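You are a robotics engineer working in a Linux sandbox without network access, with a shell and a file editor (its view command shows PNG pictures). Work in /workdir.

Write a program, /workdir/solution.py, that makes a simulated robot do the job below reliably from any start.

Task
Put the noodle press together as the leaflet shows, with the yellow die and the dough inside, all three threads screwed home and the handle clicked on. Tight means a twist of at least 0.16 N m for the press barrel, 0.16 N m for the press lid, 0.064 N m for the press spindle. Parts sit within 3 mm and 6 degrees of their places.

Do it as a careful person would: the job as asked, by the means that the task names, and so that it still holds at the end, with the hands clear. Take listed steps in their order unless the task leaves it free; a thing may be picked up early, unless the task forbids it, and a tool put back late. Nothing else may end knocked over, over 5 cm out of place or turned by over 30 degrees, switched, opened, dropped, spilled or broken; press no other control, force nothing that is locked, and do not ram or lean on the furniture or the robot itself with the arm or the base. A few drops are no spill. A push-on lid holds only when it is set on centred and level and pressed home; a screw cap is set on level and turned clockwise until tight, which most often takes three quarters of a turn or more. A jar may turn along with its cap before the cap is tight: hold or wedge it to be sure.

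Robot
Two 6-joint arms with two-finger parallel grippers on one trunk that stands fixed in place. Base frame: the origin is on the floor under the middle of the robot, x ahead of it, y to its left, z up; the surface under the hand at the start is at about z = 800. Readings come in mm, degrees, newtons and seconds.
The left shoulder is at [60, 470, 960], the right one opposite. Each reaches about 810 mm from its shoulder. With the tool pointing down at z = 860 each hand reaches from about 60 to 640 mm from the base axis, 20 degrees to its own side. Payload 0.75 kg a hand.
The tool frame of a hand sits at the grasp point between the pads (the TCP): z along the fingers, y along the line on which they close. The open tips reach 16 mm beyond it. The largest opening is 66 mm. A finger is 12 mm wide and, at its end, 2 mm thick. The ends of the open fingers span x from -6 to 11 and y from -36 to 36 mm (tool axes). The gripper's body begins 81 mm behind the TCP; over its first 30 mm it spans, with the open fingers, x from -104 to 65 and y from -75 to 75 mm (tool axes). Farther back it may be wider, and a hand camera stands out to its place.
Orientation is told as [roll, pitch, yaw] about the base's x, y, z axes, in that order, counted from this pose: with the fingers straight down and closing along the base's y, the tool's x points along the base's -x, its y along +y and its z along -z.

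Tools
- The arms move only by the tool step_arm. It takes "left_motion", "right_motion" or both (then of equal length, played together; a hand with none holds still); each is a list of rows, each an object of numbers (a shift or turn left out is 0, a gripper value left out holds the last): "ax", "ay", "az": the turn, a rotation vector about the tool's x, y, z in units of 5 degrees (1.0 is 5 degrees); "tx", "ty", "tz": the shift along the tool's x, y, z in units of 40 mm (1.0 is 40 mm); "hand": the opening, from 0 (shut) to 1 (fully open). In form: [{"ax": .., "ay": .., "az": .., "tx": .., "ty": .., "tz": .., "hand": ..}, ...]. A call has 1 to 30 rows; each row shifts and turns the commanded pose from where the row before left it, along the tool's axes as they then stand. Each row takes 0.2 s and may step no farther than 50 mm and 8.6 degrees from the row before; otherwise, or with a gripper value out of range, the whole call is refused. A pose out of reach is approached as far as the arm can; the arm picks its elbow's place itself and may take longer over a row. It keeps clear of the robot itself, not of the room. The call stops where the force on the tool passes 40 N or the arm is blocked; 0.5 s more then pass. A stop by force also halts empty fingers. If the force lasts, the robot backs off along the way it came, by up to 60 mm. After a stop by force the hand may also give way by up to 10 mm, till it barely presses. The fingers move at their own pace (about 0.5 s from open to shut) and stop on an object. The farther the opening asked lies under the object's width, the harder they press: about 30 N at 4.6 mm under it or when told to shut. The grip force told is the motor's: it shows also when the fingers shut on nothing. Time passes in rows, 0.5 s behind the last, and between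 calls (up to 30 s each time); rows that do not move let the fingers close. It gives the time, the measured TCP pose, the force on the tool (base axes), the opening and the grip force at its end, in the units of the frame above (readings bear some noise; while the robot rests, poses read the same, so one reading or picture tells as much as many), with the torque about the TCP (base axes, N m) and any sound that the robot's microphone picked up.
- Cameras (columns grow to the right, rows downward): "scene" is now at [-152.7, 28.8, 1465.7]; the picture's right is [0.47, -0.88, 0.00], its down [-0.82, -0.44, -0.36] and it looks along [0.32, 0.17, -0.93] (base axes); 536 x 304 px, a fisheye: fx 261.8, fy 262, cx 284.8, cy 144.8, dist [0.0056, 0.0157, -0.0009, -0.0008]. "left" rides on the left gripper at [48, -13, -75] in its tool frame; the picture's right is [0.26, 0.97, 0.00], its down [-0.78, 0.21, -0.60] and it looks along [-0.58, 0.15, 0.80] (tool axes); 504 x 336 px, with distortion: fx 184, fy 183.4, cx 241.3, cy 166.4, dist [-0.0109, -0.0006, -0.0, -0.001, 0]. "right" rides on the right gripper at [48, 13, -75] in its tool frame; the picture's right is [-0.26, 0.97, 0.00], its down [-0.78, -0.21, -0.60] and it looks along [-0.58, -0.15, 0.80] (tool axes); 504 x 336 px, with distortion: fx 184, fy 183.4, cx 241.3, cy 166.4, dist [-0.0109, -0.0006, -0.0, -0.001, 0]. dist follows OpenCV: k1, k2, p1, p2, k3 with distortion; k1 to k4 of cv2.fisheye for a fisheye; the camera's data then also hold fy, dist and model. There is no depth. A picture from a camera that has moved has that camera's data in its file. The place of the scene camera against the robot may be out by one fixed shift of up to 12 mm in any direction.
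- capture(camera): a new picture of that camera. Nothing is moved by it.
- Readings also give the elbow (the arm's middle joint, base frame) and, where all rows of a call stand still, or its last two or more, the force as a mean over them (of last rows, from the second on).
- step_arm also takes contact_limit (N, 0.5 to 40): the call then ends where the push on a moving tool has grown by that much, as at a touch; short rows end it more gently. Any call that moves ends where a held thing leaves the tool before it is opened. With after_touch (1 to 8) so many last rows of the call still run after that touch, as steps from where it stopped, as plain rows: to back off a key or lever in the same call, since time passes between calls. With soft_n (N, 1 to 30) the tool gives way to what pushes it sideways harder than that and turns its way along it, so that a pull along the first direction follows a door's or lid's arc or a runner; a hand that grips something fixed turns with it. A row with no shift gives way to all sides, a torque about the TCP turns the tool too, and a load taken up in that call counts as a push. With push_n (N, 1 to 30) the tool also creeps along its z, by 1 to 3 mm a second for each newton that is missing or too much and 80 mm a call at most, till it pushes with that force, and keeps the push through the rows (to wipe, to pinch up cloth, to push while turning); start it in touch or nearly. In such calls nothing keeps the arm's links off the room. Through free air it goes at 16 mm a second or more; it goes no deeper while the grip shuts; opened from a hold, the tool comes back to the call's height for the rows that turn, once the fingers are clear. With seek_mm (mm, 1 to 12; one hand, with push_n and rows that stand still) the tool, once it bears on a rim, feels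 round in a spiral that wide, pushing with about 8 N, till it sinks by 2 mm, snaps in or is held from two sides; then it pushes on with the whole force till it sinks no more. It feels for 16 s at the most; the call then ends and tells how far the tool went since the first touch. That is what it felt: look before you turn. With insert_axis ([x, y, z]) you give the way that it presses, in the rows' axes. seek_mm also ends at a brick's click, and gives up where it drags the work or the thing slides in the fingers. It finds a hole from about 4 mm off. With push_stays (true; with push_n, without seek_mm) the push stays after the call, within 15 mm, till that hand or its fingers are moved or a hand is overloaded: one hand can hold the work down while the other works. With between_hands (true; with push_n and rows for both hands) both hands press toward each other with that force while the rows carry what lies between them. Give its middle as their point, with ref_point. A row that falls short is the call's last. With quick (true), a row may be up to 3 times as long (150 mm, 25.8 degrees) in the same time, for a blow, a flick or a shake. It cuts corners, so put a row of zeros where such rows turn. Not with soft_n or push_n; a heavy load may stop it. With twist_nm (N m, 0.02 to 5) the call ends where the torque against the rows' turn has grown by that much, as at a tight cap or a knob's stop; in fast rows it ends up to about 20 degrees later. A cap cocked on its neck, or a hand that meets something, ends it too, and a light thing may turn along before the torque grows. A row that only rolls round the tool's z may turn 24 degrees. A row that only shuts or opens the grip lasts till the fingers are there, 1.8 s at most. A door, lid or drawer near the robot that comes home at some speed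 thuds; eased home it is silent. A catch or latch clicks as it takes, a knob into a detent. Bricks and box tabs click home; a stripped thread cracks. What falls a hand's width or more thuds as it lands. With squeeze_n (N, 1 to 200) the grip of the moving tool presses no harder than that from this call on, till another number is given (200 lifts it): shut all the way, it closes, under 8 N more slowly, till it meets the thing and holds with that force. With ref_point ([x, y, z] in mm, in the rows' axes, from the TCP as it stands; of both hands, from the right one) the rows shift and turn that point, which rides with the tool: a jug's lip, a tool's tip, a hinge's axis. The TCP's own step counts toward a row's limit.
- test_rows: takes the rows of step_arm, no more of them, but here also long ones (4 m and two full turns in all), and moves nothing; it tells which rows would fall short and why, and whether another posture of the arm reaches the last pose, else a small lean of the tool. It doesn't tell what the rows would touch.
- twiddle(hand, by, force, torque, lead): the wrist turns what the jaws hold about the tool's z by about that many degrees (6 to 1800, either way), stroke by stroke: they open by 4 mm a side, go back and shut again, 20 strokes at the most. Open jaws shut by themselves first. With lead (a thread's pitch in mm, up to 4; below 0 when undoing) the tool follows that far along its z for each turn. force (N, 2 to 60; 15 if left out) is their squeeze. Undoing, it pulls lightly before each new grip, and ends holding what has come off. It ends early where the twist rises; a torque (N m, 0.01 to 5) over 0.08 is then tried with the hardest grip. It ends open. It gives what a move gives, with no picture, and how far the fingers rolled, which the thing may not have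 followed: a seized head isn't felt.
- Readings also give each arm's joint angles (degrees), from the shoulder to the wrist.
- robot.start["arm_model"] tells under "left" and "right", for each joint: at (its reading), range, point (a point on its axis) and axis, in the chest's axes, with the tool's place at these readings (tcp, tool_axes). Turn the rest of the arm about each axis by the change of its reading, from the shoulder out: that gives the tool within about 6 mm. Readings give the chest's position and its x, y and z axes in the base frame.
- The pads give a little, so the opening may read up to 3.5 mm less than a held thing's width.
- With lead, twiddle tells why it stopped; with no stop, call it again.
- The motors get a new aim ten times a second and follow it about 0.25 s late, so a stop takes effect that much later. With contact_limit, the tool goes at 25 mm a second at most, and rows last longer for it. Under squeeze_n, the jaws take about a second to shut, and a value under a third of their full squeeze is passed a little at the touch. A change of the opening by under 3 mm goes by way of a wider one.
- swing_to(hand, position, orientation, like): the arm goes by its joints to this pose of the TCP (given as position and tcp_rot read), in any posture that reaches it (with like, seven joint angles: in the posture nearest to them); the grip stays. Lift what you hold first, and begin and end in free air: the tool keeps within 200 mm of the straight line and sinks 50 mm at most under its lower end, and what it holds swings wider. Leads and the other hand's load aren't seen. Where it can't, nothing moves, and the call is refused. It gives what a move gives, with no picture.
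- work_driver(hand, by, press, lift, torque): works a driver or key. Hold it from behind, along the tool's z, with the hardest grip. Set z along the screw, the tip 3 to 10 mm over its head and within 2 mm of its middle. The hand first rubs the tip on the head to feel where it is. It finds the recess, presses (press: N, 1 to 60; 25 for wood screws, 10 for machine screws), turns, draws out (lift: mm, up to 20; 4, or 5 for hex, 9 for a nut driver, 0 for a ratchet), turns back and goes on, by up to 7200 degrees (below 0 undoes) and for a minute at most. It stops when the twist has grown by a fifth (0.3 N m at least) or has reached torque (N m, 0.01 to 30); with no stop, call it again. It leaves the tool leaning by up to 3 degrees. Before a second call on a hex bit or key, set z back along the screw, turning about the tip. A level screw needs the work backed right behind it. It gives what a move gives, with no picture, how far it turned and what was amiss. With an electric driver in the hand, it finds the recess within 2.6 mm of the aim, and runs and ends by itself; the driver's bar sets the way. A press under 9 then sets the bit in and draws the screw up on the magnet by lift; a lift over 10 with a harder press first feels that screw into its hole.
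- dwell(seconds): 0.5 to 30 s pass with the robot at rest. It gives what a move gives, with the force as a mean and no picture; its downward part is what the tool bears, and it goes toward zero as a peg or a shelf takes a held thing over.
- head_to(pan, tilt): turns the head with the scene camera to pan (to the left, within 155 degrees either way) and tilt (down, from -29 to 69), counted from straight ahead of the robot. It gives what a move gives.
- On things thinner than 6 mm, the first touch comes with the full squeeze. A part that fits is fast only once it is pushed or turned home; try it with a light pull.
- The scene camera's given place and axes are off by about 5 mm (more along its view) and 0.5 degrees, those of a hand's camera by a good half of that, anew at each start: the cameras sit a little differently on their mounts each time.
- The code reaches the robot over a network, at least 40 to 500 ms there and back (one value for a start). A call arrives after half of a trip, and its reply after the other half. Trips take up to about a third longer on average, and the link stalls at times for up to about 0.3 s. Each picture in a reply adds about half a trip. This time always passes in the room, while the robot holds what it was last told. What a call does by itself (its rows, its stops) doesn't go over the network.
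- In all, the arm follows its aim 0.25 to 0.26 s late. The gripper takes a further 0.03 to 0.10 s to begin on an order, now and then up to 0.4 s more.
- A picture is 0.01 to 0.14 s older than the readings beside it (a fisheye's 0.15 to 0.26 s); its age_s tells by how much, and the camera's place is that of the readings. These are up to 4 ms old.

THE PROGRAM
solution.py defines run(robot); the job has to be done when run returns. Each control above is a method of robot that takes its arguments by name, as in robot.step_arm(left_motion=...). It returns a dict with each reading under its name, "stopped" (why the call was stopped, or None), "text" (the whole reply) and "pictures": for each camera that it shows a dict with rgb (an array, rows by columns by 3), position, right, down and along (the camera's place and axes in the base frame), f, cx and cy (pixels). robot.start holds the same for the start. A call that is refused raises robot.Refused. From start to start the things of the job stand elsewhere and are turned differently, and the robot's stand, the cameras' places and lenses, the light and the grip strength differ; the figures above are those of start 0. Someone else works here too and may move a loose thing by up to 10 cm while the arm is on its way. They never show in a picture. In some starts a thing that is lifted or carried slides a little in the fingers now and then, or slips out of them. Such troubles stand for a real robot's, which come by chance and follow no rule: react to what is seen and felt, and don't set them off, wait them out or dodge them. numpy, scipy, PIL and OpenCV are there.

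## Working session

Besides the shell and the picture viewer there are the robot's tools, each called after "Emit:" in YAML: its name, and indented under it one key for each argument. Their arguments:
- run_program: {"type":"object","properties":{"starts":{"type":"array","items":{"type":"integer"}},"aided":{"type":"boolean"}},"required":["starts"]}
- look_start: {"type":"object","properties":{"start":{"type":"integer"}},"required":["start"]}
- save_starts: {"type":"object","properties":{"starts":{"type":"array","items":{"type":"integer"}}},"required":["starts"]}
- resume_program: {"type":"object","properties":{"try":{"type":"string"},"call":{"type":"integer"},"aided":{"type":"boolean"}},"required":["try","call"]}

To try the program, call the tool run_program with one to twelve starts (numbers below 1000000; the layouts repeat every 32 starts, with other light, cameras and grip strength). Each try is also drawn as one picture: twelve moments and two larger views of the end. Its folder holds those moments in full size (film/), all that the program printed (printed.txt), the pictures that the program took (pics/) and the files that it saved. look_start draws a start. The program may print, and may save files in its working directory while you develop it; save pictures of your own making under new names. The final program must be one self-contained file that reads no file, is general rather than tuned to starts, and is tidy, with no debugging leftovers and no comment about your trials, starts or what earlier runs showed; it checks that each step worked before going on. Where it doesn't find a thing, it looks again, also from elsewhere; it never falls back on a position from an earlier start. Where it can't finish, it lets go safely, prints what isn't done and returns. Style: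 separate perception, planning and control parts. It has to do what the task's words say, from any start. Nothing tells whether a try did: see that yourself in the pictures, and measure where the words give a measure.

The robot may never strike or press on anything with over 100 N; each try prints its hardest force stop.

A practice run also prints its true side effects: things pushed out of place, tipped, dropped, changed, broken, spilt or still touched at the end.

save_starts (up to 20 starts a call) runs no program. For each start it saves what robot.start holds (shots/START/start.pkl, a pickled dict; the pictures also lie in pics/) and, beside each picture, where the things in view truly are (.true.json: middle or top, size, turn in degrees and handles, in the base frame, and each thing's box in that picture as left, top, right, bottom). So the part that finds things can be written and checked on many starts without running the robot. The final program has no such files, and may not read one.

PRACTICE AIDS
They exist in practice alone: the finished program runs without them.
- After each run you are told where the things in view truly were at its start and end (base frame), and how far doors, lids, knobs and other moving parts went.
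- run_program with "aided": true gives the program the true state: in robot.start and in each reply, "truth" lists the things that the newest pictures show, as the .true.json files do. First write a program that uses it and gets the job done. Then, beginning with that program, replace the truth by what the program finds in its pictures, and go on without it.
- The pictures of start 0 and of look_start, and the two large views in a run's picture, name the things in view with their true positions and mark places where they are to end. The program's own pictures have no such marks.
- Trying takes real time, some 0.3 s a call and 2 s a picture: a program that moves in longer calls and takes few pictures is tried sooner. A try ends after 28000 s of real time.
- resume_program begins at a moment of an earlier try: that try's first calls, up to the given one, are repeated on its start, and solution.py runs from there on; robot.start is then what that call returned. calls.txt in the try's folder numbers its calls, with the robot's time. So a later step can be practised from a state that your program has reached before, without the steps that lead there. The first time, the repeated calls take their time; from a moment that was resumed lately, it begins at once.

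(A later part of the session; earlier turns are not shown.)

View /workdir/dev/m2.png

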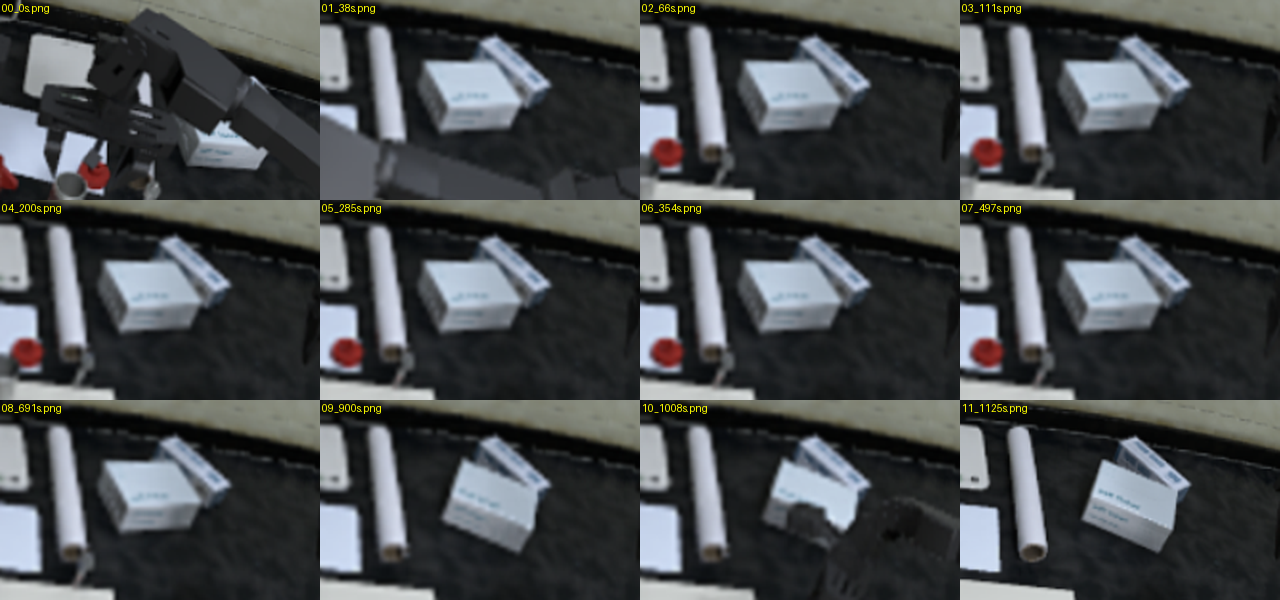

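View /workdir/dev/m.png

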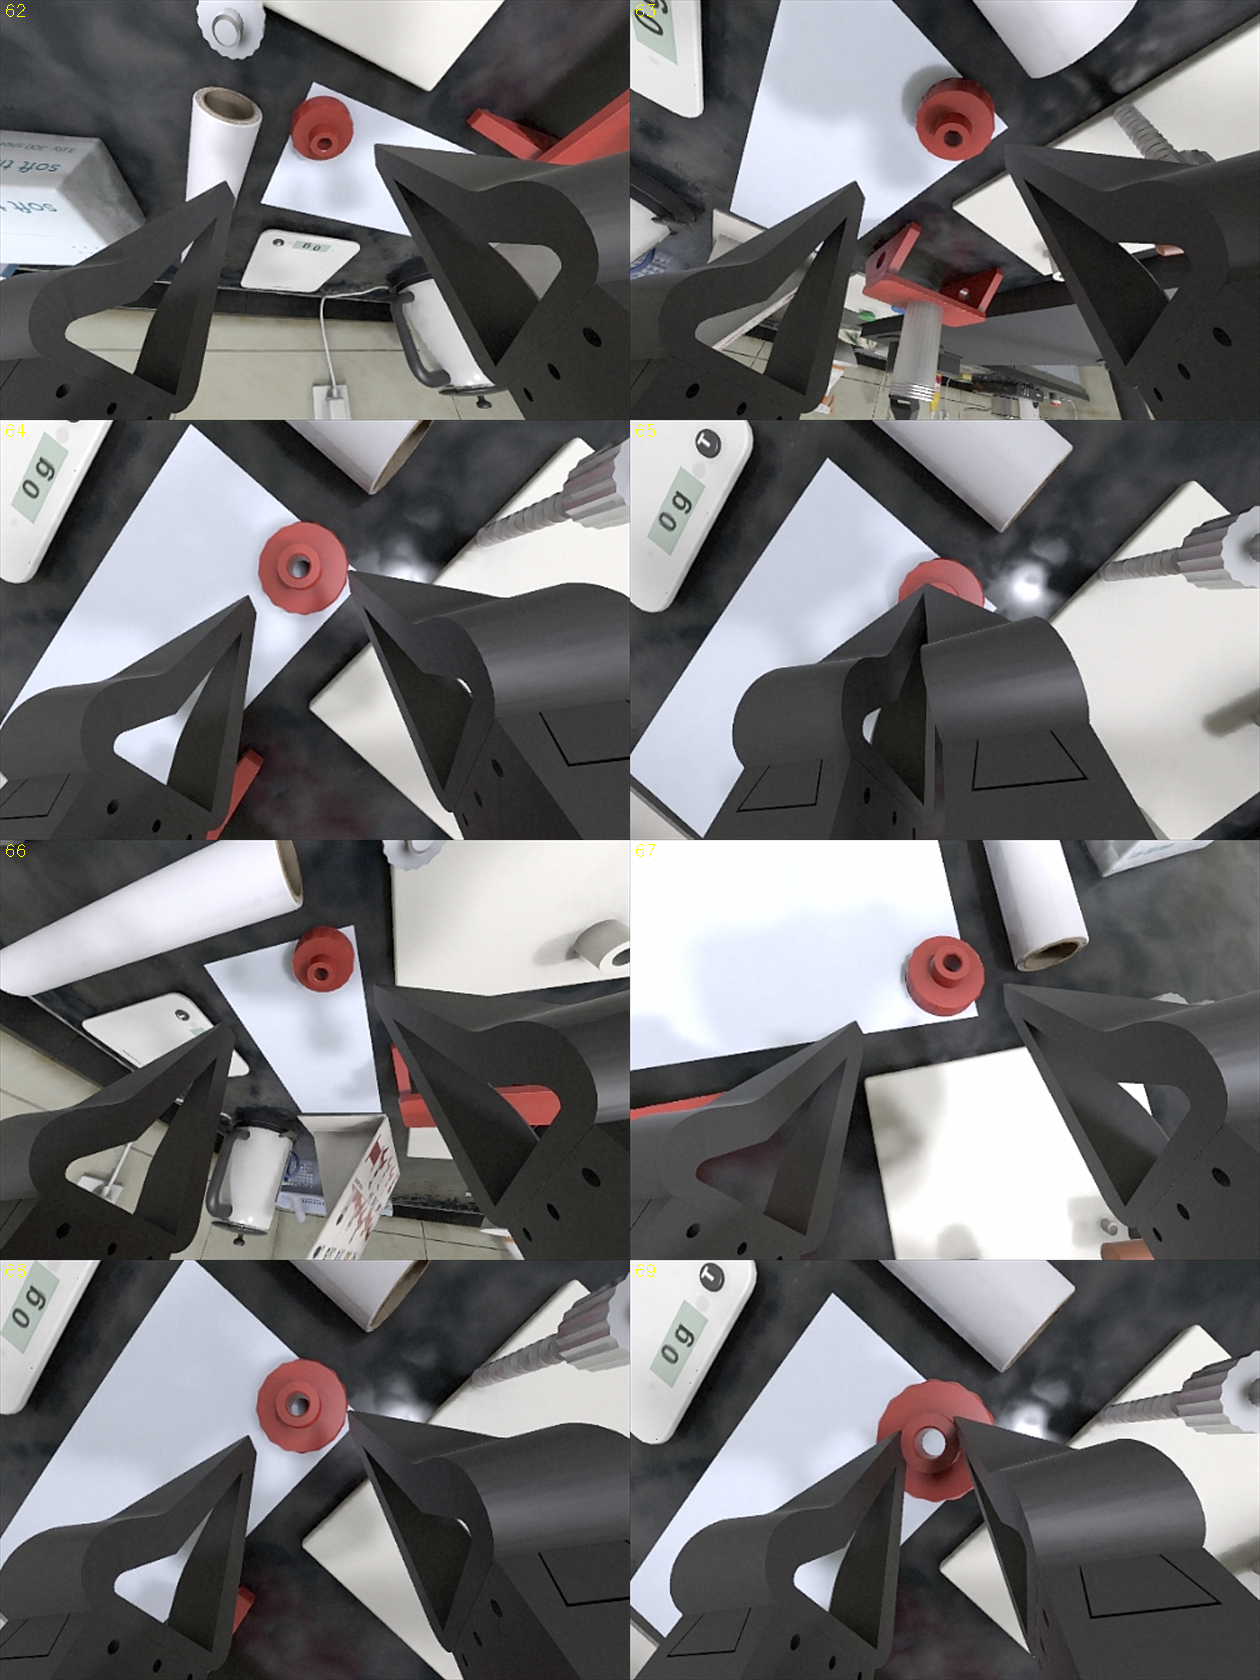

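```bash
cd /workdir && sed -n '/carry_out spindle/,/set_on spindle/p' runs/034_start136/log.txt | cut -c1-170 | head -40; sed -n '200,480p' src/e_planning.py
```

```text
> carry_out spindle t=767.8 cpu=169
  #368 773.6 step {'left_mo': 18} [273.5, 465.3, 1131.4] [-1.9, -1.1, -2.2] F [2.5, -0.4, 2.2] T [0.01, -0.09, 0.03] o 65.9 0.0  
  #369 778.0 step {'right_m': 11} [412.7, -282.6, 981.4] [13.8, -5.7, 42.2] F [-3.3, -1.5, -0.7] T [-0.05, 0.07, -0.01] o 32.0 0.1  
  #370 capture right 86
route 3 
  #371 786.4 step {'right_m': 28} [372.0, -189.4, 923.9] [28.1, 38.0, -168.7] F [-0.3, -0.1, 2.1] T [0.02, 0.05, -0.04] o 32.0 0.0  
  #372 capture right 87
examine spindle r60 s0.68 [ 422.9 -210.7  855.8] t0 T[ 417 -218  856] t0 y-127 z10 cpu2.0
direct 2.64 right w26 lean60 tool-tilt60 hd143 cpu5.3
  #373 795.0 step {'right_m': 1} [371.9, -190.4, 921.9] [28.4, 37.8, -168.5] F [-0.1, 0.2, 0.4] T [0.04, 0.03, 0.01] o 43.9 0.1  
route 5 cpu3.1
  #374 805.0 step {'right_m': 30} [296.0, -295.5, 919.1] [11.7, 29.6, 60.2] F [-2.0, -1.4, -0.3] T [0.0, -0.12, 0.02] o 43.9 0.1  
  #375 811.8 step {'right_m': 30} [458.2, -247.3, 918.1] [-3.0, 62.4, -39.7] F [0.9, 0.1, 1.5] T [-0.05, -0.02, 0.01] o 43.9 0.1  
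  #376 812.8 step {'right_m': 1} [458.1, -247.2, 917.8] [-3.0, 62.4, -39.8] F [1.0, 0.4, 2.4] T [-0.05, -0.02, 0.01] o 43.9 0.1  
  #377 capture right 88
refine pick n1 s0.72 sh1.00 d[ 2.  -0.6 -1.2  0.4  0.2  0. ] 
refine pick n3 s0.72 sh1.00 d[ 0.3 -0.  -0.1  0.  -0.3  0. ] 
  #378 814.7 step {'right_m': 2} [451.4, -245.4, 912.0] [-2.3, 62.1, -39.3] F [7.7, 0.3, 1.8] T [-0.29, -0.41, 0.15] o 43.9 0.1  
  #379 815.7 step {'right_m': 1} [445.4, -240.6, 907.7] [-3.7, 62.0, -40.2] F [4.4, 2.0, 5.6] T [-0.51, -0.81, 0.01] o 43.9 0.1  
  #380 817.7 step {'right_m': 6, 'contact': 6} [432.7, -229.8, 897.0] [-5.2, 62.0, -41.4] F [4.6, 1.5, 6.0] T [-0.68, -0.89, 0.0] o 43.9 0.0  
  #381 818.8 step {'right_m': 2, 'contact': 6} [428.2, -228.4, 893.5] [-5.6, 62.3, -42.5] F [2.9, 0.9, 5.5] T [-0.75, -0.93, -0.08] o 43.9 0.1  
  #382 820.0 step {'right_m': 1, 'contact': 6} [425.6, -227.2, 885.2] [-4.7, 62.9, -41.1] F [0.6, 0.6, 2.9] T [-0.07, -0.07, 0.11] o 43.9 0.1  
  #383 821.7 step {'right_m': 3, 'contact': 8} [425.3, -226.6, 887.2] [-6.2, 63.3, -42.6] F [0.3, 0.3, -1.2] T [-0.02, -0.09, 0.03] o 43.9 0.1  
approach True [-2.9 -0.7  4.   0.4  1.   0.6] 
  #384 822.9 step {'right_m': 1} [426.3, -226.8, 888.7] [-5.6, 63.0, -42.3] F [4.5, 1.6, 0.0] T [0.0, 0.05, 0.05] o 25.2 32.9  
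  #385 824.7 step {'right_m': 5} [425.1, -229.8, 933.7] [-6.8, 62.8, -43.3] F [0.1, 0.1, -3.8] T [0.0, -0.08, -0.09] o 25.2 32.7  
  #386 capture right 89
refit_held spindle s0.77 sh0.98 d[1.  1.8 2.  1.5 1.  0. ] [ 423.6 -216.6  901.2] t1 T[ 416 -221  902] t1 y-128 z56 
> set_on spindle t=824.7 cpu=184
    """Whether the fingers can get to a grip and close on it without meeting the part elsewhere."""
    widths = (grip.width + 2, (grip.width + min(MAX_OPENING, grip.width + 18)) / 2, min(MAX_OPENING, grip.width + 18))
    ways = [(0, width) for width in widths] + [(back, widths[-1]) for back in (8, 16, 28)]
    return all(clearance(apply(grip.tool @ shift(z=-back), gripper_skin(2 * round(width / 2))), part.solids).min() > 0.3
               for back, width in ways)


class Planner:
    """Chooses grasps, the way a part is set on or put down, and the place for the press."""
    TURNS = [turn(Z, angle) for angle in range(0, 360, 15)]

    def __init__(self, scene, reaches):
        self.scene, self.reaches = scene, reaches
        self.blocked = []       # tool poses that the hand did not get to
        self.relayed = []       # parts that were put down, and where
        self.stuck = set()      # parts that the fingers did not get at

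    def grasp(self, part, further):
        """The best grasp on a loose part and its cost; further(side, grip) is the cost of what follows."""
        where, things = self.scene.places[part], self.scene.things(part)
        if part is not HANDLE:
            where = where @ turn(Z, heading(where[2]))
        ends = [where] + [part.upended(where)] * (part is DOUGH)
        spins = self.TURNS[::12] if part is HANDLE else self.TURNS
        further = lru_cache(maxsize=None)(further)
        options = []
        for side, end, spin, grip in product(self.reaches, ends, spins, part.grips):
            grasp = Grasp(side, end @ spin, grip)
            tool = grasp.tool
            askew = abs(tool[2, 1])
            if tool[2, 2] > -0.3 or askew > 0.72 or not fits_round(part, grip):
                continue
            effort = self.reaches[side].effort(tool, tool @ shift(z=-STANDOFF), shift(z=20) @ tool)
            shunned = sum(3 for other in self.blocked
                          if norm(other[:3, 3] - tool[:3, 3]) < 25 and abs(other[:3, 1] @ tool[:3, 1]) > 0.85)
            options.append((grip.cost + 0.6 * effort + 3 * askew + 4 * ramp(askew, 0.4, 0.7) + shunned, grasp))

        def surcharge(grasp):
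            cost = 0.0
            for back, wider, excused in ((0, 0, 0), (20, 0, 3), (STANDOFF, 12, 3)):
                if np.isfinite(cost):
                    cost = max(cost, self.reaches[grasp.side].crowding(
                        grasp.tool @ shift(z=-back), min(grasp.opening + wider, MAX_OPENING), things,
                        lambda points: self.scene.ground.floor(points, part, where)) - excused)
            return cost + further(grasp.side, grasp.grip) if np.isfinite(cost) else cost

        return cheapest(options, surcharge)

    def standoff(self, grasp):
        """How far back along the tool's axis an approach begins: well clear of the things, if the arm reaches that far."""
        tools = {back: grasp.tool @ shift(z=-back) for back in (8, 20, 28, 35, STANDOFF, 60, 75)}
        backs = [back for back, tool in tools.items() if self.reaches[grasp.side].joints(tool) is not None]
        skin, things = gripper_skin(2 * round(grasp.opening / 2)), self.scene.things()
        return max(backs, key=lambda back: (back >= STANDOFF, min(clearance(apply(tools[back], skin), things).min(), 22)), default=0)

    def placing(self, side, part, tool, width, goals, above, drawback=lambda where: 0.0):
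        """The cost and the best of the goal poses, turned about the vertical, for a part held by that tool pose."""
        reach, things = self.reaches[side], self.scene.things(part)

        def surcharge(where):
            if part is HANDLE and clearance(apply(where, part.skin[::4]), things + TRUNK).min() < 12 and where[2, 3] < COUNTER + 50:
                return np.inf
            return drawback(where) + reach.crowding(where @ tool, min(width + 8, MAX_OPENING), things,
                                                    lambda points: COUNTER + BOARD * (self.scene.ground.room(points, 1000) < 4))

        @lru_cache(maxsize=None)
        def best_turn(index):
            turned = [about(part.middle(goals[index][1]), spin) @ goals[index][1] for spin in self.TURNS]
            return cheapest([(reach.effort(shift(z=above) @ where @ tool, where @ tool, where @ tool @ shift(z=-20)), where)
                             for where in turned], surcharge)

        cost, index = cheapest([(cost, index) for index, (cost, _) in enumerate(goals)], lambda index: best_turn(index)[0])
        return cost, None if index is None else best_turn(index)[1]

    def sight(self, side, tool, opening, carried):
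        """How much of the stand a hand's camera sees past its fingers and the solids that it carries."""
        stand = self.scene.stand
        tower = [solid for part, where in self.scene.fitted.items() for solid in placed(part.solids, stand @ where)]
        return self.reaches[side].sight(tool, apply(stand, PLATE_RIM), placed(fingers(opening) + carried, tool) + tower)

    def outlooks(self, side, tool, opening, load):
        """Poses at or near a tool's pose from which the camera sees much of the stand, the best first."""
        reach, options = self.reaches[side], []
        for way in [0 * Z] + [np.r_[far * bearing, up] for far, up, bearing in product((70, 140), (20, 70), COMPASS)]:
            sight = self.sight(side, pose(way) @ tool, opening, load.solids if load else [])
            options.append((3 * ramp(sight, 0.45, 0) + norm(way) / 200, way))
        for _, way in sorted(options, key=lambda option: option[0]):
            q = reach.joints(pose(way) @ tool)
            if q is not None and (not way.any() or reach.gap(q, opening, self.scene.obstacles(), load and load.skin) > 20):
                yield pose(way) @ tool

    def setting_on(self, side, step, tool, width):
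        """The cost and the pose for setting a held part on: the camera should see the stand, and the handle lie along it."""
        stand, carried = self.scene.stand, placed(step.part.solids, inv(tool))
        level = step.rim - 4 if step.part is PISTON else max(step.rest, step.rim - 22)

        def drawback(where):
            sight = self.sight(side, shift(z=step.hover - level) @ where @ tool, width, carried)
            if sight < 0.1 and (where @ tool @ self.reaches[side].calibration.mounts[side])[2, 2] > -0.2:
                return np.inf
            across = step.part is HANDLE and abs(where[:3, 0] @ stand[:3, 1]) > 0.1
            return 3 * ramp(sight, 0.5, 0.2) + 4 * ramp(sight, 0.2, 0.1) + 3 * across + 0.7 * (side == "right")

        return self.placing(side, step.part, tool, width, [(0, stand @ shift(z=level))], step.hover - level, drawback)

    def lowest_level(self, step, where, tool, width):
        """How deep a part can be brought before the fingers, about to open, come near the press."""
        points = apply(inv(self.scene.stand) @ where @ tool, gripper_skin(2 * round(min(width + 5, MAX_OPENING) / 2)))
        level = step.rim - 4
        while level > step.rest and clearance(points + Z * (level - 1 + COUNTER - where[2, 3]), self.scene.landmark()).min() > 1.5:
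            level -= 1
        return max(level, step.rest)

    def direct(self, step):
        """The best grasp with which a part can be set on at once, and its cost."""
        return self.grasp(step.part, lambda side, grip: self.setting_on(side, step, grip.tool, grip.width)[0])

    def rests(self, part):
        """Level spots from which the left hand can take a part well, with their costs."""
        ground, things, reach = self.scene.ground, self.scene.things(part), self.reaches["left"]
        radius = max(18, *(solid.radius for solid in part.solids))
        spots = ground.level_spots(radius + 4)
        spots = spots[np.linalg.norm((spots - reach.arm.shoulder)[:, :2], axis=1) < 720]
        free = np.min([clearance(spots + Z * height, things) for height in (5, 35, 66)], 0) - radius
        options = []
        for spot, gap in zip(spots[free > 15], free[free > 15]):
            level, bearing = part.grips[0].tool[2, 3], heading(spot - reach.arm.shoulder)
            tools = {lean: pose(spot + Z * level, aimed(bearing, lean)) for lean in (0, 20, 40)}
            cost = min(0.6 * reach.effort(tool, tool @ shift(z=-STANDOFF)) + lean / 20 for lean, tool in tools.items())
            cost += ramp(gap, 55, 15) + ramp(spot[0] - ground.edge, 110, 35) + norm(spot - self.scene.stand[:3, 3]) / 500
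            options.append((cost + sum(4 for other, used in self.relayed if other is part and norm(used - spot) < 45), spot))
        chosen = []
        for cost, spot in sorted(options, key=lambda option: option[0]):
            if np.isfinite(cost) and all(norm(spot - other) > 45 for _, other in chosen):
                chosen.append((cost, spot))
        return chosen

    def onward(self, step):
        """What it costs at best to take a part from where it is put down and set it on, and a function for what a pose adds."""
        part, things = step.part, self.scene.things(step.part)
        ways = [(grip.cost + self.setting_on(side, step, grip.tool, grip.width)[0], (reach, grip))
                for (side, reach), grip in product(self.reaches.items(), part.grips[:5])]
        least = min(12, *(cost for cost, _ in ways))

        def fetching(reach, grip, seats):
            tools = [seat @ grip.tool for seat in seats]
            return cheapest([(0.6 * reach.effort(tool, tool @ shift(z=-STANDOFF)), tool) for tool in tools],
                            lambda tool: reach.crowding(tool, min(grip.width + 18, MAX_OPENING), things, lambda points: COUNTER))[0]

        @lru_cache(maxsize=None)
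        def taking(x, y, bearing):
            seats = [shift(x, y, COUNTER) @ turn(Z, bearing) @ spin for spin in self.TURNS[::12 if part is HANDLE else 2]]
            return cheapest(ways, lambda way: fetching(*way, seats))[0]

        def more(where):
            bearing = 15 * round(heading(where[:3, 0]) / 15) % 180 * (part is HANDLE)
            return min(6, taking(*np.round(part.middle(where)[:2]), bearing) - least) if tilt(where) < 60 else 6

        return least, more

    def putting_down(self, side, part, tool, width, rests, drawback):
        """The cost and the pose for putting a held part down: upright if it can be, else tipped or on its side."""
        across = unit(tool[:3, 1] * [1, 1, 0])
        spans = [norm(spot - self.reaches[side].arm.shoulder) for _, spot in rests]
        rests = sorted([(cost + 2 * ramp(span, 600, 760), spot) for (cost, spot), span in zip(rests, spans) if span < 760],
                       key=lambda rest: rest[0])
        tipping = np.degrees(np.arctan2(np.hypot(*part.skin[part.skin[:, 2] < 1, :2].T).max(), part.height / 2))
        goals = []
        for angle in (0, 15, -15, 30, -30, 45, -45, 90, -90, 135, -135, 180):
            posture = turn(across, angle) @ shift(z=-part.height / 2)
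            posture = shift(z=-part.lowest(posture)) @ posture
            cost = abs(angle) / 12 if abs(angle) < tipping - 8 else 0 if abs(angle) == 90 else 9
            if -0.3 > (posture @ tool)[2, 2]:
                goals += [(cost + more, pose(spot) @ posture) for more, spot in rests[:14 if angle == 0 else 4]]
        return self.placing(side, part, tool, width, goals, 30, drawback)

    def relay(self, step):
        """The best grasp for bringing a part to a better place, and the cost of the whole way."""
        part, rests, (least, more) = step.part, self.rests(step.part), self.onward(step)
        cost, grasp = self.grasp(part, lambda side, grip: self.putting_down(side, part, grip.tool, grip.width, rests, more)[0])
        return cost + least, grasp

    def fetching(self, step):
        """The cost, the grasp to take a part with, and whether it is set on with that grasp or put down first."""
        cost, grasp = self.direct(step)
        if cost > 3.5:
            roundabout, detour = self.relay(step)
            if roundabout + 1 < cost:
                return roundabout + 1, detour, False
        return cost, grasp, True

    def resting_place(self, side, load):
        """Where to put a held part down; failing a better place, where it was picked up."""
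        step = next(step for step in STEPS if step.part is load.part)
        _, where = self.putting_down(side, load.part, inv(load.pose), load.width, self.rests(load.part), self.onward(step)[1])
        return load.origin if where is None else where

    def turning(self, part, plain):
        """The grasp for turning a part on the press from above, with the wrist wound back, or None.

        A slight lean spares a stretched arm.
        """
        reach = self.reaches["left"]
        seat = self.scene.stand @ shift(z=self.scene.fitted[part][2, 3])
        upright = pose(plain.tool[2, 3] * Z, plain.tool)
        sideways = np.cross(unit((seat[:3, 3] - reach.arm.shoulder) * [1, 1, 0]), Z) @ seat[:3, :3]
        options = []
        for lean, spin in product(range(0, 14, 2), self.TURNS):
            leaning = about(apply(upright, PINCH[2, 3] * Z), rot(sideways * lean))
            grasp = Grasp("left", seat, Grip(leaning @ spin @ upright, plain.width, 0))
            q = reach.joints(grasp.tool)
            if q is not None and abs(reach.arm.mirror * q[5] + STROKE / 2) < 9:
                options.append((0.25 * lean + max(lean - 6, 0), grasp))
        return cheapest(options, lambda grasp: reach.effort(grasp.tool, shift(z=8) @ grasp.tool))[1]

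    def pressing(self, top):
        """The cost, and the hand and its pose, for pressing on a spot with the shut fingertips."""
        options = []
        for (side, reach), lean, spin in product(self.reaches.items(), (0, 10, 20, 30, 40), (0, 90, -90)):
            tool = pose(top[:3, 3], aimed(heading(top[:3, 3] - reach.arm.shoulder), lean, spin)) @ shift(-3, 0, -17)
            options.append((reach.effort(tool, shift(z=35) @ tool) + lean / 30 + 0.5 * (side == "right"), (side, tool)))
        return min(options, key=lambda option: option[0])

    def site_cost(self, places):
        """How poorly the arms can work on a press that stands at those places."""
        spans = {}
        for side, step, lean in (("left", STEPS[-2], 0), ("right", STEPS[-1], 50)):
            arm, tool = self.reaches[side].arm, step.part.grips[0].tool
            ahead = np.linalg.norm(places[..., :2] - arm.shoulder[:2], axis=-1) - arm.hand * np.sin(np.radians(lean))
            up = COUNTER + step.rim + tool[2, 3] + arm.hand * np.cos(np.radians(lean)) - arm.shoulder[2]
            spans[side] = np.hypot(ahead, up) - arm.upper - arm.fore
        return (2.5 * ramp(spans["left"], -50, -5) ** 2 + 4 * ramp(spans["left"], -3, 12) + 10 * ramp(spans["left"], -5, 100)
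                + 1.5 * ramp(spans["right"], -45, -5) ** 2 + 4 * ramp(places[..., 0], 290, 240))

    def hemming(self, part, ways):
        """How much more the stand, slid by each of the ways, would hinder taking a loose part up."""
        points = apply(self.scene.places[part], part.skin[::4]) - np.vstack([0 * Z, ways])[:, None]
        points = np.abs(apply(inv(self.scene.stand), points)[..., :2])
        beside, under = (np.linalg.norm((points - half).clip(0), axis=2).min(1) for half in ((85, 72), (50, 40)))
        costs = 1.5 * ramp(beside, 45, 15) + 2.5 * ramp(beside, 15, 0) + 15 * ramp(under, 15, 0)
        return 2 * (costs[1:] - costs[0]) if part in self.stuck else (costs[1:] - costs[0]).clip(0)

    def dragging(self, handhold, sides, gain):
        """A grasp on the press and a free way to slide it that is worth that gain, or None.

        The fingers should close along the way: a round thing that is pulled across them slips out.
        """
        stand, ground, others = self.scene.stand, self.scene.ground, self.scene.others(*self.scene.fitted)
        ways = np.array(tiles((-180, 100), (-100, 220), 5, 0))
        costs = self.site_cost(stand[:3, 3] + ways) - self.site_cost(stand[:3, 3]) + np.linalg.norm(ways, axis=1) / 200
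        costs += sum(self.hemming(part, ways) for part in PARTS if part in self.scene.places)
        ways, costs = ways[costs < -gain], costs[costs < -gain]
        feet = STAND.skin[STAND.skin[:, 2] < 1]
        overhang = 22.0 * (np.abs(feet[:, 1]) > 40)
        feet, skin = apply(stand, feet), apply(stand, STAND.skin[::2])
        shares = np.linspace(0, 1, 9)
        rooms = ground.room(feet + shares[:, None, None, None] * ways[:, None], overhang).min(2)
        free = (rooms >= np.minimum(rooms[0], 6)).all(0)
        costs += ramp(ground.room(feet + ways[:, None]).min(1), 8, -16)

        def crowding(grasp, way, things):
            return 0.3 * self.reaches[grasp.side].crowding(pose(way) @ grasp.tool, grasp.opening, things, lambda points: COUNTER)

        holds = []
        for side, spin, grip in product(sides if free.any() else (), self.TURNS, HANDHOLDS[handhold]):
            grasp = Grasp(side, stand @ spin, grip)
            effort = self.reaches[side].effort(grasp.tool, grasp.tool @ shift(z=-STANDOFF))
            if np.isfinite(effort):
                holds.append((0.3 * (grip.cost + effort) + crowding(grasp, 0 * Z, self.scene.things()), grasp))

        @lru_cache(maxsize=None)
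        def best_grasp(index):
            way = ways[index]
            gaps = [clearance(skin + share * way, others).min() for share in shares]
            if min(gaps) < min(gaps[0], 8):
                return np.inf, None
            return cheapest([(cost + 2 * (1 - (unit(way) @ grasp.tool[:3, 1]) ** 2), grasp) for cost, grasp in holds],
                            lambda grasp: crowding(grasp, 1.2 * way, others))

        cost, index = cheapest(list(zip(costs[free], np.flatnonzero(free))), lambda index: best_grasp(index)[0])
        return (best_grasp(index)[1], ways[index]) if cost < 1 - gain else None
```

```bash
cd /workdir && W=140 dev/s 034_start138 'carry_out lid' 'screw lid' 150 | grep -v '^find_press\|^refine pick n3\|^sight rel\|^@[0-9]* find_press'
```

```text
> carry_out lid t=542.1
@68 examine lid r60 s0.79 [436.8 -30.7 821.1] t12 T[439 -31 821] t11 y-101 z-1
direct 2.32 left w26 lean30 tool-tilt18 hd-3
@69 refine pick n1 s0.89 sh0.96 d[-1.5 -0.8 -1.9 0.6 1.7 -0] 
approach True [-1.9 -0.4 -0.4 0.1 0 0.2] 
@70 refit_held lid s0.87 sh0.73 d[-1.2 -0.3 0.4 0.6 1 -0] [437 -30.1 864.4] t11 T[439 -32 866] t11 y-102 z44 
> set_on lid t=591.8
PRINT 595.5 lid: the arm was stopped on its way
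> carry_out lid t=599
@72 examine lid r60 s0.18 [431.7 78.9 830.9] t85 T[476 -102 816] t180 y85 z0
examine lid r110 s0.77 [481.9 -101.5 822.9] t107 T[476 -102 816] t180 y85 z0
@74 examine lid r60 s0.86 [473.9 -101.1 817.2] t178 T[476 -102 816] t180 y85 z0
direct inf none
relay 11.59 right w59.2 lean140 tool-tilt39 hd105
@83 find lid s0.86 [476.3 -101 816] t177 T[476 -102 816] t180 y85 z0
__init__ edge 192
@85 examine lid r60 s0.84 [474.2 -101.3 816.4] t177 T[476 -102 816] t180 y85 z0
direct inf none
relay 11.83 right w59.2 lean140 tool-tilt43 hd126
@86 refine pick n1 s0.90 sh1.00 d[-0.6 0.1 0 1.1 0.4 0] 
approach True [1 0.4 0.8 0.2 0 -0.1] 
@87 refit_held lid s0.77 sh1.00 d[0.5 -0.3 -0.5 -1.6 -3.1 -0] [472.5 -102.6 862.5] t180 T[473 -103 862] t180 y85 z46 
> put_down 
resting_place [300 -124 839.1] t90
@88 refit_held lid s0.85 sh1.00 d[-3.3 0.4 -0.1 1.9 0.8 -0] [304.6 -124.3 874.4] t91 T[306 -125 874] t92 y29 z31 
lower 0.2 (to -26) miss[5.2 -7.3] touch[302.5 -126.8 828.2] 
@90 examine lid r60 s0.82 [319.1 -166.1 826.6] t178 T[319 -167 825] t180 y70 z10
@92 examine lid r60 s0.82 [317.7 -166.7 825.1] t178 T[319 -167 825] t180 y70 z10
direct inf none
relay 10.17 left w59.2 lean140 tool-tilt39 hd-48
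@93 refine pick n1 s0.81 sh1.00 d[-0.6 -0.3 -2.7 -0.1 2.9 0] 
approach True [0.6 0 -0.2 0.2 -0.3 -0.2] 
@94 refit_held lid s0.91 sh0.97 d[0.9 -1.2 -1.2 0.4 -0.3 1] [318.9 -163.6 870.5] t179 T[319 -165 868] t180 y70 z52 
> put_down 
resting_place [336 308 839.1] t90
PRINT 832.1 lid: the arm was stopped on its way
> carry_out lid t=834.6
> set_on lid t=834.6
> put_down 
resting_place [336 308 839.1] t90
@95 refit_held lid s0.84 sh0.97 d[-0.9 -0.1 0.6 -0.2 3 0] [336 310.3 866.3] t94 T[343 312 865] t95 y-118 z23 
lower 2 (to -26) miss[-18.6 11.8] touch[312.7 324.2 833.2] 
PRINT 850.8 lid: it cannot be set on the way it is held
> carry_out lid t=852.6
@97 examine lid r60 s0.70 [359.6 301.2 826.7] t159 T[364 301 825] t180 y-59 z10
@99 examine lid r60 s0.72 [360.5 302.3 827.1] t166 T[364 301 825] t180 y-59 z10
direct 17.41 left w59.2 lean115 tool-tilt52 hd42
relay 9.84 left w59.2 lean140 tool-tilt27 hd38
@108 find lid s0.92 [361 302.5 822.9] t169 T[364 301 825] t180 y-59 z10
__init__ edge 192
@110 examine lid r60 s0.75 [360.7 302.5 826.4] t179 T[364 301 825] t180 y-59 z10
direct inf none
relay 9.96 left w59.2 lean140 tool-tilt39 hd29
@111 refine pick n1 s0.96 sh1.00 d[-2.9 1.2 -0.9 -1.6 3.6 0] 
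approach True [-0.4 -0.1 0.2 0.1 -0.1 0.3] 
@112 refit_held lid s0.86 sh0.98 d[0.5 -1 -0.2 0.8 -1.1 0.7] [358.1 300.5 879.2] t179 T[363 301 877] t179 y-59 z61 
> put_down 
resting_place [336 356 839.1] t90
@113 refit_held lid s0.78 sh0.98 d[0 0 0.1 0.4 -0.4 0.1] [337.5 355.9 868.9] t90 T[343 356 867] t90 y74 z36 
lower 1.8 (to -26) miss[-16.7 5.2] touch[318.4 362.9 834.8] 
@115 examine lid r60 s0.76 [374 332.6 824.6] t142 T[373 335 825] t180 y52 z10
@117 examine lid r60 s0.75 [368.5 335.4 825.5] t169 T[373 335 825] t180 y52 z10
direct 25.35 left w59.2 lean115 tool-tilt58 hd59
relay 10.20 left w59.2 lean140 tool-tilt33 hd52
@118 refine pick n1 s0.96 sh1.00 d[-2.8 1.8 -1.5 0 5.9 0.2] 
approach True [-0.5 -0.2 -0.5 0 0 -0.1] 
@119 refit_held lid s0.86 sh1.00 d[0.4 -0.5 0 2.4 -0.9 0.5] [369.5 335.2 875.9] t179 T[374 335 874] t180 y53 z58 
> put_down 
resting_place [336 440 839.1] t90
@120 refit_held lid s0.77 sh1.00 d[0 0.1 -0.2 0.9 -0.9 0.1] [336.1 436.7 869.7] t89 T[340 432 869] t89 y-25 z35 
lower 0.4 (to -26) miss[-1.2 -1.6] touch[337.1 443.6 833.6] 
@122 examine lid r60 s0.74 [323.3 396.9 825.6] t177 T[328 396 825] t180 y67 z10
@124 examine lid r60 s0.76 [323.1 396.1 823.2] t176 T[328 396 825] t180 y67 z10
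direct inf none
relay 9.86 left w59.2 lean140 tool-tilt36 hd101
@125 refine pick n1 s0.96 sh1.00 d[-2 -0.2 -3.8 -0.6 5 0.1] 
approach True [-0.8 -0.8 0.2 0.1 -0.1 0.1] 
@126 PRINT 1142 lid: it slipped out of the fingers
> carry_out lid t=1145.7
@128 examine lid r60 s0.78 [322.2 397.2 825.3] t179 T[327 397 825] t180 y69 z10
direct inf none
relay 9.86 left w59.2 lean140 tool-tilt39 hd99
@137 find lid s0.92 [322.6 398.7 823.3] t173 T[327 397 825] t180 y69 z10
__init__ edge 192
@139 examine lid r60 s0.77 [321.9 398 824.6] t179 T[327 397 825] t180 y69 z10
direct inf none
relay 9.95 left w59.2 lean140 tool-tilt40 hd114
@140 refine pick n1 s0.94 sh1.00 d[-2.1 -0.3 -1.5 -1.2 3.6 -0] 
approach True [-0.7 1 -0.2 0 0.1 -0.1] 
@141 refit_held lid s0.87 sh0.98 d[0.3 -1.1 -1.4 -0.2 -4.8 0.6] [322.3 396.6 876.5] t180 T[327 397 875] t180 y69 z59 
> put_down 
resting_place [336 392 839.1] t90
@142 refit_held lid s0.90 sh0.98 d[0 0 0 0 -0.1 0] [334 393.3 868.7] t90 T[338 395 868] t90 y-167 z26 
lower 1 (to -26) miss[-1.1 12.5] touch[334.8 400.1 833.3] 
@144 examine lid r60 s0.84 [323.4 447.3 827.5] t177 T[329 445 825] t180 y-104 z10
@146 examine lid r60 s0.77 [323.1 446.7 827.2] t176 T[329 445 825] t180 y-104 z10
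direct inf none
relay 9.95 left w59.2 lean140 tool-tilt37 hd68
@147 refine pick n1 s0.96 sh1.00 d[-3 0.7 -0.7 -2.2 4.3 -0.1] 
approach True [-0.5 2 -0.7 -0.1 -0.3 -0.1] 
@148 refit_held lid s0.85 sh0.98 d[0.7 -0.9 0.4 0.5 -1.7 0.6] [324.7 444.6 875.9] t179 T[330 445 874] t180 y-104 z58 
> put_down 
resting_place [312 404 839.1] t90
@149 refit_held lid s0.79 sh0.98 d[0.1 0 0 -0.1 -0.9 0] [312 400.4 869.8] t89 T[316 397 869] t89 y-13 z34 
lower 0.6 (to -26) miss[-2.6 -8.5] touch[311.9 401.5 834.1] 
@151 examine lid r60 s0.69 [299 350.7 823.7] t168 T[303 352 825] t180 y-85 z10
@153 examine lid r60 s0.74 [297.7 352.5 825.3] t178 T[303 352 825] t180 y-85 z10
direct inf none
relay 9.96 left w59.2 lean140 tool-tilt38 hd77
@154 refine pick n1 s0.95 sh1.00 d[-2.7 0.1 -1.3 -0.9 4.1 -0] 
approach True [-0.6 -0.3 0.7 0.2 0.2 0.2] 
@155 refit_held lid s0.86 sh1.00 d[1 -0.7 0.1 0.2 -0.2 0.5] [298.4 350.3 876.6] t180 T[303 352 875] t180 y-85 z59 
> put_down 
resting_place [288 380 839.1] t90
@156 refit_held lid s0.88 sh0.99 d[-1.5 0 0.1 0.3 0.6 0] [285.1 380.6 871.1] t91 T[290 383 871] t90 y-168 z34 
lower 0.5 (to -26) miss[-1.5 10.3] touch[286.9 385.5 832.4] 
@158 examine lid r60 s0.85 [276.5 430 826.1] t177 T[283 429 825] t180 y115 z10
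PRINT 1422.6 lid: it does not get into the hand as it should
> carry_out lid t=1428.3
@160 examine lid r60 s0.77 [276.5 429.7 825.1] t178 T[283 429 825] t180 y115 z10
direct inf none
relay 10.14 left w59.2 lean140 tool-tilt40 hd-108
@169 find lid s0.80 [275.6 428.3 835.1] t21 T[283 429 825] t180 y115 z10
__init__ edge 192
@171 examine lid r60 s0.79 [276.9 429.9 825.2] t178 T[283 429 825] t180 y115 z10
direct inf none
relay 10.03 left w59.2 lean140 tool-tilt39 hd91
@172 refine pick n1 s0.95 sh1.00 d[-3.6 0.1 -2 -1 4 -0] 
approach True [0.7 -0.6 1.2 0 0 -0] 
@173 refit_held lid s0.89 sh0.98 d[0.4 -1.1 0 -0.4 -3.5 0.8] [276.4 425.9 876.1] t179 T[281 427 874] t180 y114 z58 
> put_down 
resting_place [324 548 829.1] t90
@174 refit_held lid s0.69 sh0.97 d[0.1 -0.1 -0.1 -0.3 -1.4 0.1] [322.7 544.3 861.6] t88 T[329 540 861] t88 y168 z21 
lower 0.5 (to -26) miss[6.4 23.9] touch[333 577.3 821.1] 
@176 examine lid r60 s0.74 [307.8 536.4 817.1] t177 T[314 534 815] t180 y75 z0
@178 examine lid r60 s0.78 [307.1 535.7 815.3] t178 T[314 534 815] t180 y75 z0
direct inf none
relay 10.17 left w59.2 lean140 tool-tilt42 hd-113
@179 refine pick n1 s0.94 sh1.00 d[-2.8 0 -1.9 -0.3 3 0] 
```

```bash
cd /workdir && for r in runs/02[4-9]* runs/03*; do [ -f $r/log.txt ] && grep -h "^examine" $r/log.txt | sed 's/\[ */[/g' | awk -v r=$r '{for(i=1;i<=NF;i++) if($i ~ /^T\[/){t=$(i+3); sub("t","",t); if (t+0>100 && $2!="dough") print r,$2,t}}' | sort | uniq -c; done; ls -d runs/02[4-9]* runs/03* | wc -l; W=140 dev/s 034_start138 '@179' 'carry_out handle' 150 | grep -v '^find_press\|^refine pick n3\|^sight rel\|^@[0-9]* find_press\|track\|^stroke' | head -50
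```

```text
      1 runs/026_start0 spindle 124
     19 runs/028_start1 lid 180
     34 runs/032_start68 lid 180
      8 runs/033_start112 lid 180
     24 runs/034_start138 lid 180
92
@179 refine pick n1 s0.94 sh1.00 d[-2.8 0 -1.9 -0.3 3 0] 
approach True [0.4 0 0.8 -0.1 -0.1 0.1] 
@180 refit_held lid s0.92 sh0.97 d[-0.6 -1.1 0 -0.2 -3.5 0.8] [306.8 537.4 863.2] t180 T[313 534 861] t180 y75 z46 
> put_down 
resting_place [312 596 829.1] t90
@181 refit_held lid s0.62 sh0.97 d[0.1 0 0.2 0 0 -0] [315.5 594.8 861.2] t90 T[323 590 861] t89 y-11 z26 
lower 0.6 (to -26) miss[-2.5 -5.6] touch[312 595.7 820.9] 
@183 examine lid r60 s0.59 [309 583.2 828.6] t85 T[316 584 830] t90 y-17 z-4
direct 2.22 left w26 lean45 tool-tilt40 hd72
@184 refine pick n1 s0.79 sh0.90 d[4.1 0.9 -0.4 2.9 -2.4 -0] 
approach True [0.6 0.9 0.8 -0.1 0.3 -0.2] 
@185 refit_held lid s0.76 sh0.66 d[0.5 -1 -1.1 -0.7 -3.9 -0.2] [309.1 585 882.5] t89 T[316 585 881] t90 y-18 z48 
> set_on lid t=1655.9
@186 refit_held lid s0.81 sh0.66 d[-0.1 0.2 -0.3 0.4 -0.7 -0] [349.9 115.3 997.9] t1 T[353 114 997] t1 y150 z181 
@187 refit_held lid s0.81 sh0.67 d[0.1 -0.1 0.1 0.1 -0.1 -0] [350.5 117.8 991.1] t1 T[354 117 990] t0 y151 z175 
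lower 170.8 (to 160) miss[2 0.9] touch[349.1 106.9 1002.3] 
@188 refit_held lid s0.82 sh0.65 d[0.5 0 -0.1 0.2 -0.9 -0] [348.6 106.1 986.1] t1 T[352 105 985] t1 y149 z169 
lower 167.4 (to 160) miss[-0.2 2.9] touch[350.2 114.2 1001.8] 
@189 refit_held lid s0.84 sh0.63 d[0 0.4 0.4 0.6 0.2 0] [349.9 115.5 983.3] t0 T[353 114 983] t0 y135 z167 
lower 169.9 (to 160) miss[0.6 0.6] touch[351.2 113.9 1001.7] 
@190 refit_held lid s0.84 sh0.63 d[1 -0.3 -0.2 -0.3 -2.1 0] [350.2 113.3 985.4] t3 T[354 113 985] t3 y134 z167 
lower 169.9 (to 160) miss[0.4 1.2] touch[348.9 114.7 1001.6] 
@191 refit_held lid s0.83 sh0.63 d[-0.1 -0.1 0.1 -0.3 -0.1 -0] [349 114.1 985.7] t1 T[352 113 985] t2 y133 z168 
lower 169.6 (to 160) miss[0.4 1.7] touch[352.2 114 1001.6] 
@192 refit_held lid s0.81 sh0.62 d[1.4 0.1 0.1 0.3 -2.5 -0] [351.2 113.8 985.3] t3 T[355 113 985] t3 y133 z167 
lower 169.5 (to 160) miss[-0.7 0.3] touch[348.7 112.3 1001] 
@193 refit_held lid s0.79 sh0.62 d[0.4 -0.3 0.5 -0.7 -0.2 0] [348.4 111.6 985.7] t2 T[352 111 985] t2 y133 z168 
lower 166.9 (to 160) miss[-0.7 1.9] touch[350.1 116.4 998.3] 
@194 refit_held lid s0.77 sh0.62 d[-0.1 0.7 0.5 1.1 -0.2 -0] [349.7 115.4 983.1] t0 T[353 115 983] t0 y134 z167 
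find_on_press lid s0.81 sh0.85 [-0.2 0.6 167] t0.8 T[353 115 983] t0 y134 z167 
> screw lid t=1725.5
approach True [-0.9 -1.3 -0.1 0 0.1 -0.1] 
approach True [-0.1 -0.4 0.4 0.1 0.2 -0.1] 
find_on_press lid s0.75 sh1.00 [0.1 0 158.9] t0.5 T[353 114 974] t0 y134 z158 
> carry_out spindle t=1837.1
@206 examine spindle r60 s0.67 [365.7 -87.1 855.4] t1 T[366 -89 856] t0 y-155 z10
direct 1.74 left w26 lean50 tool-tilt50 hd-15
@207 refine pick n1 s0.61 sh1.00 d[-0.9 1.2 1.5 0.6 1.1 -0] 
approach True [0.2 1.1 0.6 0.4 -0.1 0.2] 
@208 refit_held spindle s0.80 sh0.90 d[-1 -2 0.5 -0.9 0.6 -0.2] [364.8 -85.9 895.7] t2 T[365 -87 895] t2 y-155 z48 
> set_on spindle t=1889.2
END t 1904.1 578.373211785
```

```bash
cd /workdir && grep -n "resting_place \[ *336. *440" runs/034_start138/log.txt; sed -n '/resting_place \[ *336\. *440/,/examine/p' runs/034_start138/log.txt | cut -c1-180 | head -30; python3 dev/sh.py 034_start138 120 121 142 143 raw
```

```text
676:resting_place [336.  440.  839.1] t90 cpu6.0
resting_place [336.  440.  839.1] t90 cpu6.0
route 3 
  #439 1085.8 step {'left_mo': 30} [337.8, 450.6, 923.0] [-0.6, -46.5, -104.7] F [-0.6, -1.3, 0.6] T [0.09, -0.05, 0.02] o 58.2 27.6  
  #440 1087.4 step {'left_mo': 5} [337.9, 449.9, 864.7] [-0.2, -46.9, -104.9] F [1.2, -0.1, 1.4] T [-0.04, 0.05, -0.02] o 58.2 28.1  
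  #441 capture left 120
refit_held lid s0.77 sh1.00 d[ 0.   0.1 -0.2  0.9 -0.9  0.1] [336.1 436.7 869.7] t89 T[340 432 869] t89 y-25 z35 
  #442 1089.6 step {'left_mo': 6} [333.3, 440.5, 835.4] [0.0, -45.7, -104.8] F [0.4, 0.8, 0.9] T [-0.04, 0.04, -0.03] o 58.2 27.9  
  #443 1091.4 step {'left_mo': 13, 'contact': 4} [336.3, 450.5, 835.4] [-0.2, -46.0, -104.4] F [1.0, 0.8, 1.6] T [-0.07, 0.06, -0.08] o 58.2 27.9 stopped in row 5 (left hand): the 
  #444 1092.2 step {'left_mo': 1} [336.3, 450.4, 835.0] [-0.4, -46.4, -104.4] F [-2.6, -1.1, 6.0] T [0.02, -0.08, 0.01] o 58.2 27.4  
  #445 1093.0 step {'left_mo': 1} [336.3, 450.3, 835.0] [-0.5, -46.4, -104.4] F [1.0, 1.5, 5.7] T [-0.06, 0.07, -0.1] o 58.2 27.9  
bears True z841.6 
lower 0.4 (to -26) miss[-1.2 -1.6] touch[337.1 443.6 833.6] 
> release 
  #446 1094.3 step {'left_mo': 1} [336.1, 450.2, 834.2] [-0.4, -46.3, -104.1] F [0.8, 0.3, 0.3] T [-0.06, 0.05, -0.05] o 65.2 0.1  
  #447 1095.8 step {'left_mo': 4} [343.2, 482.1, 865.2] [-0.7, -46.2, -104.1] F [0.7, -0.2, -2.8] T [0.05, -0.06, 0.04] o 65.2 0.0  
  #448 1099.8 step {'left_mo': 11} [396.7, 461.2, 968.3] [-7.5, -10.3, -127.3] F [-0.8, -0.4, -2.4] T [-0.01, -0.11, 0.0] o 65.2 0.0  
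  #449 capture left 121
  #450 1104.4 step {'left_mo': 13} [305.6, 447.0, 934.7] [31.6, 7.4, -107.3] F [1.9, -0.4, 1.1] T [0.05, 0.05, -0.01] o 65.2 0.0  
  #451 capture left 122
examine lid r60 s0.74 [323.3 396.9 825.6] t177 T[328 396 825] t180 y67 z10 cpu2.6
```

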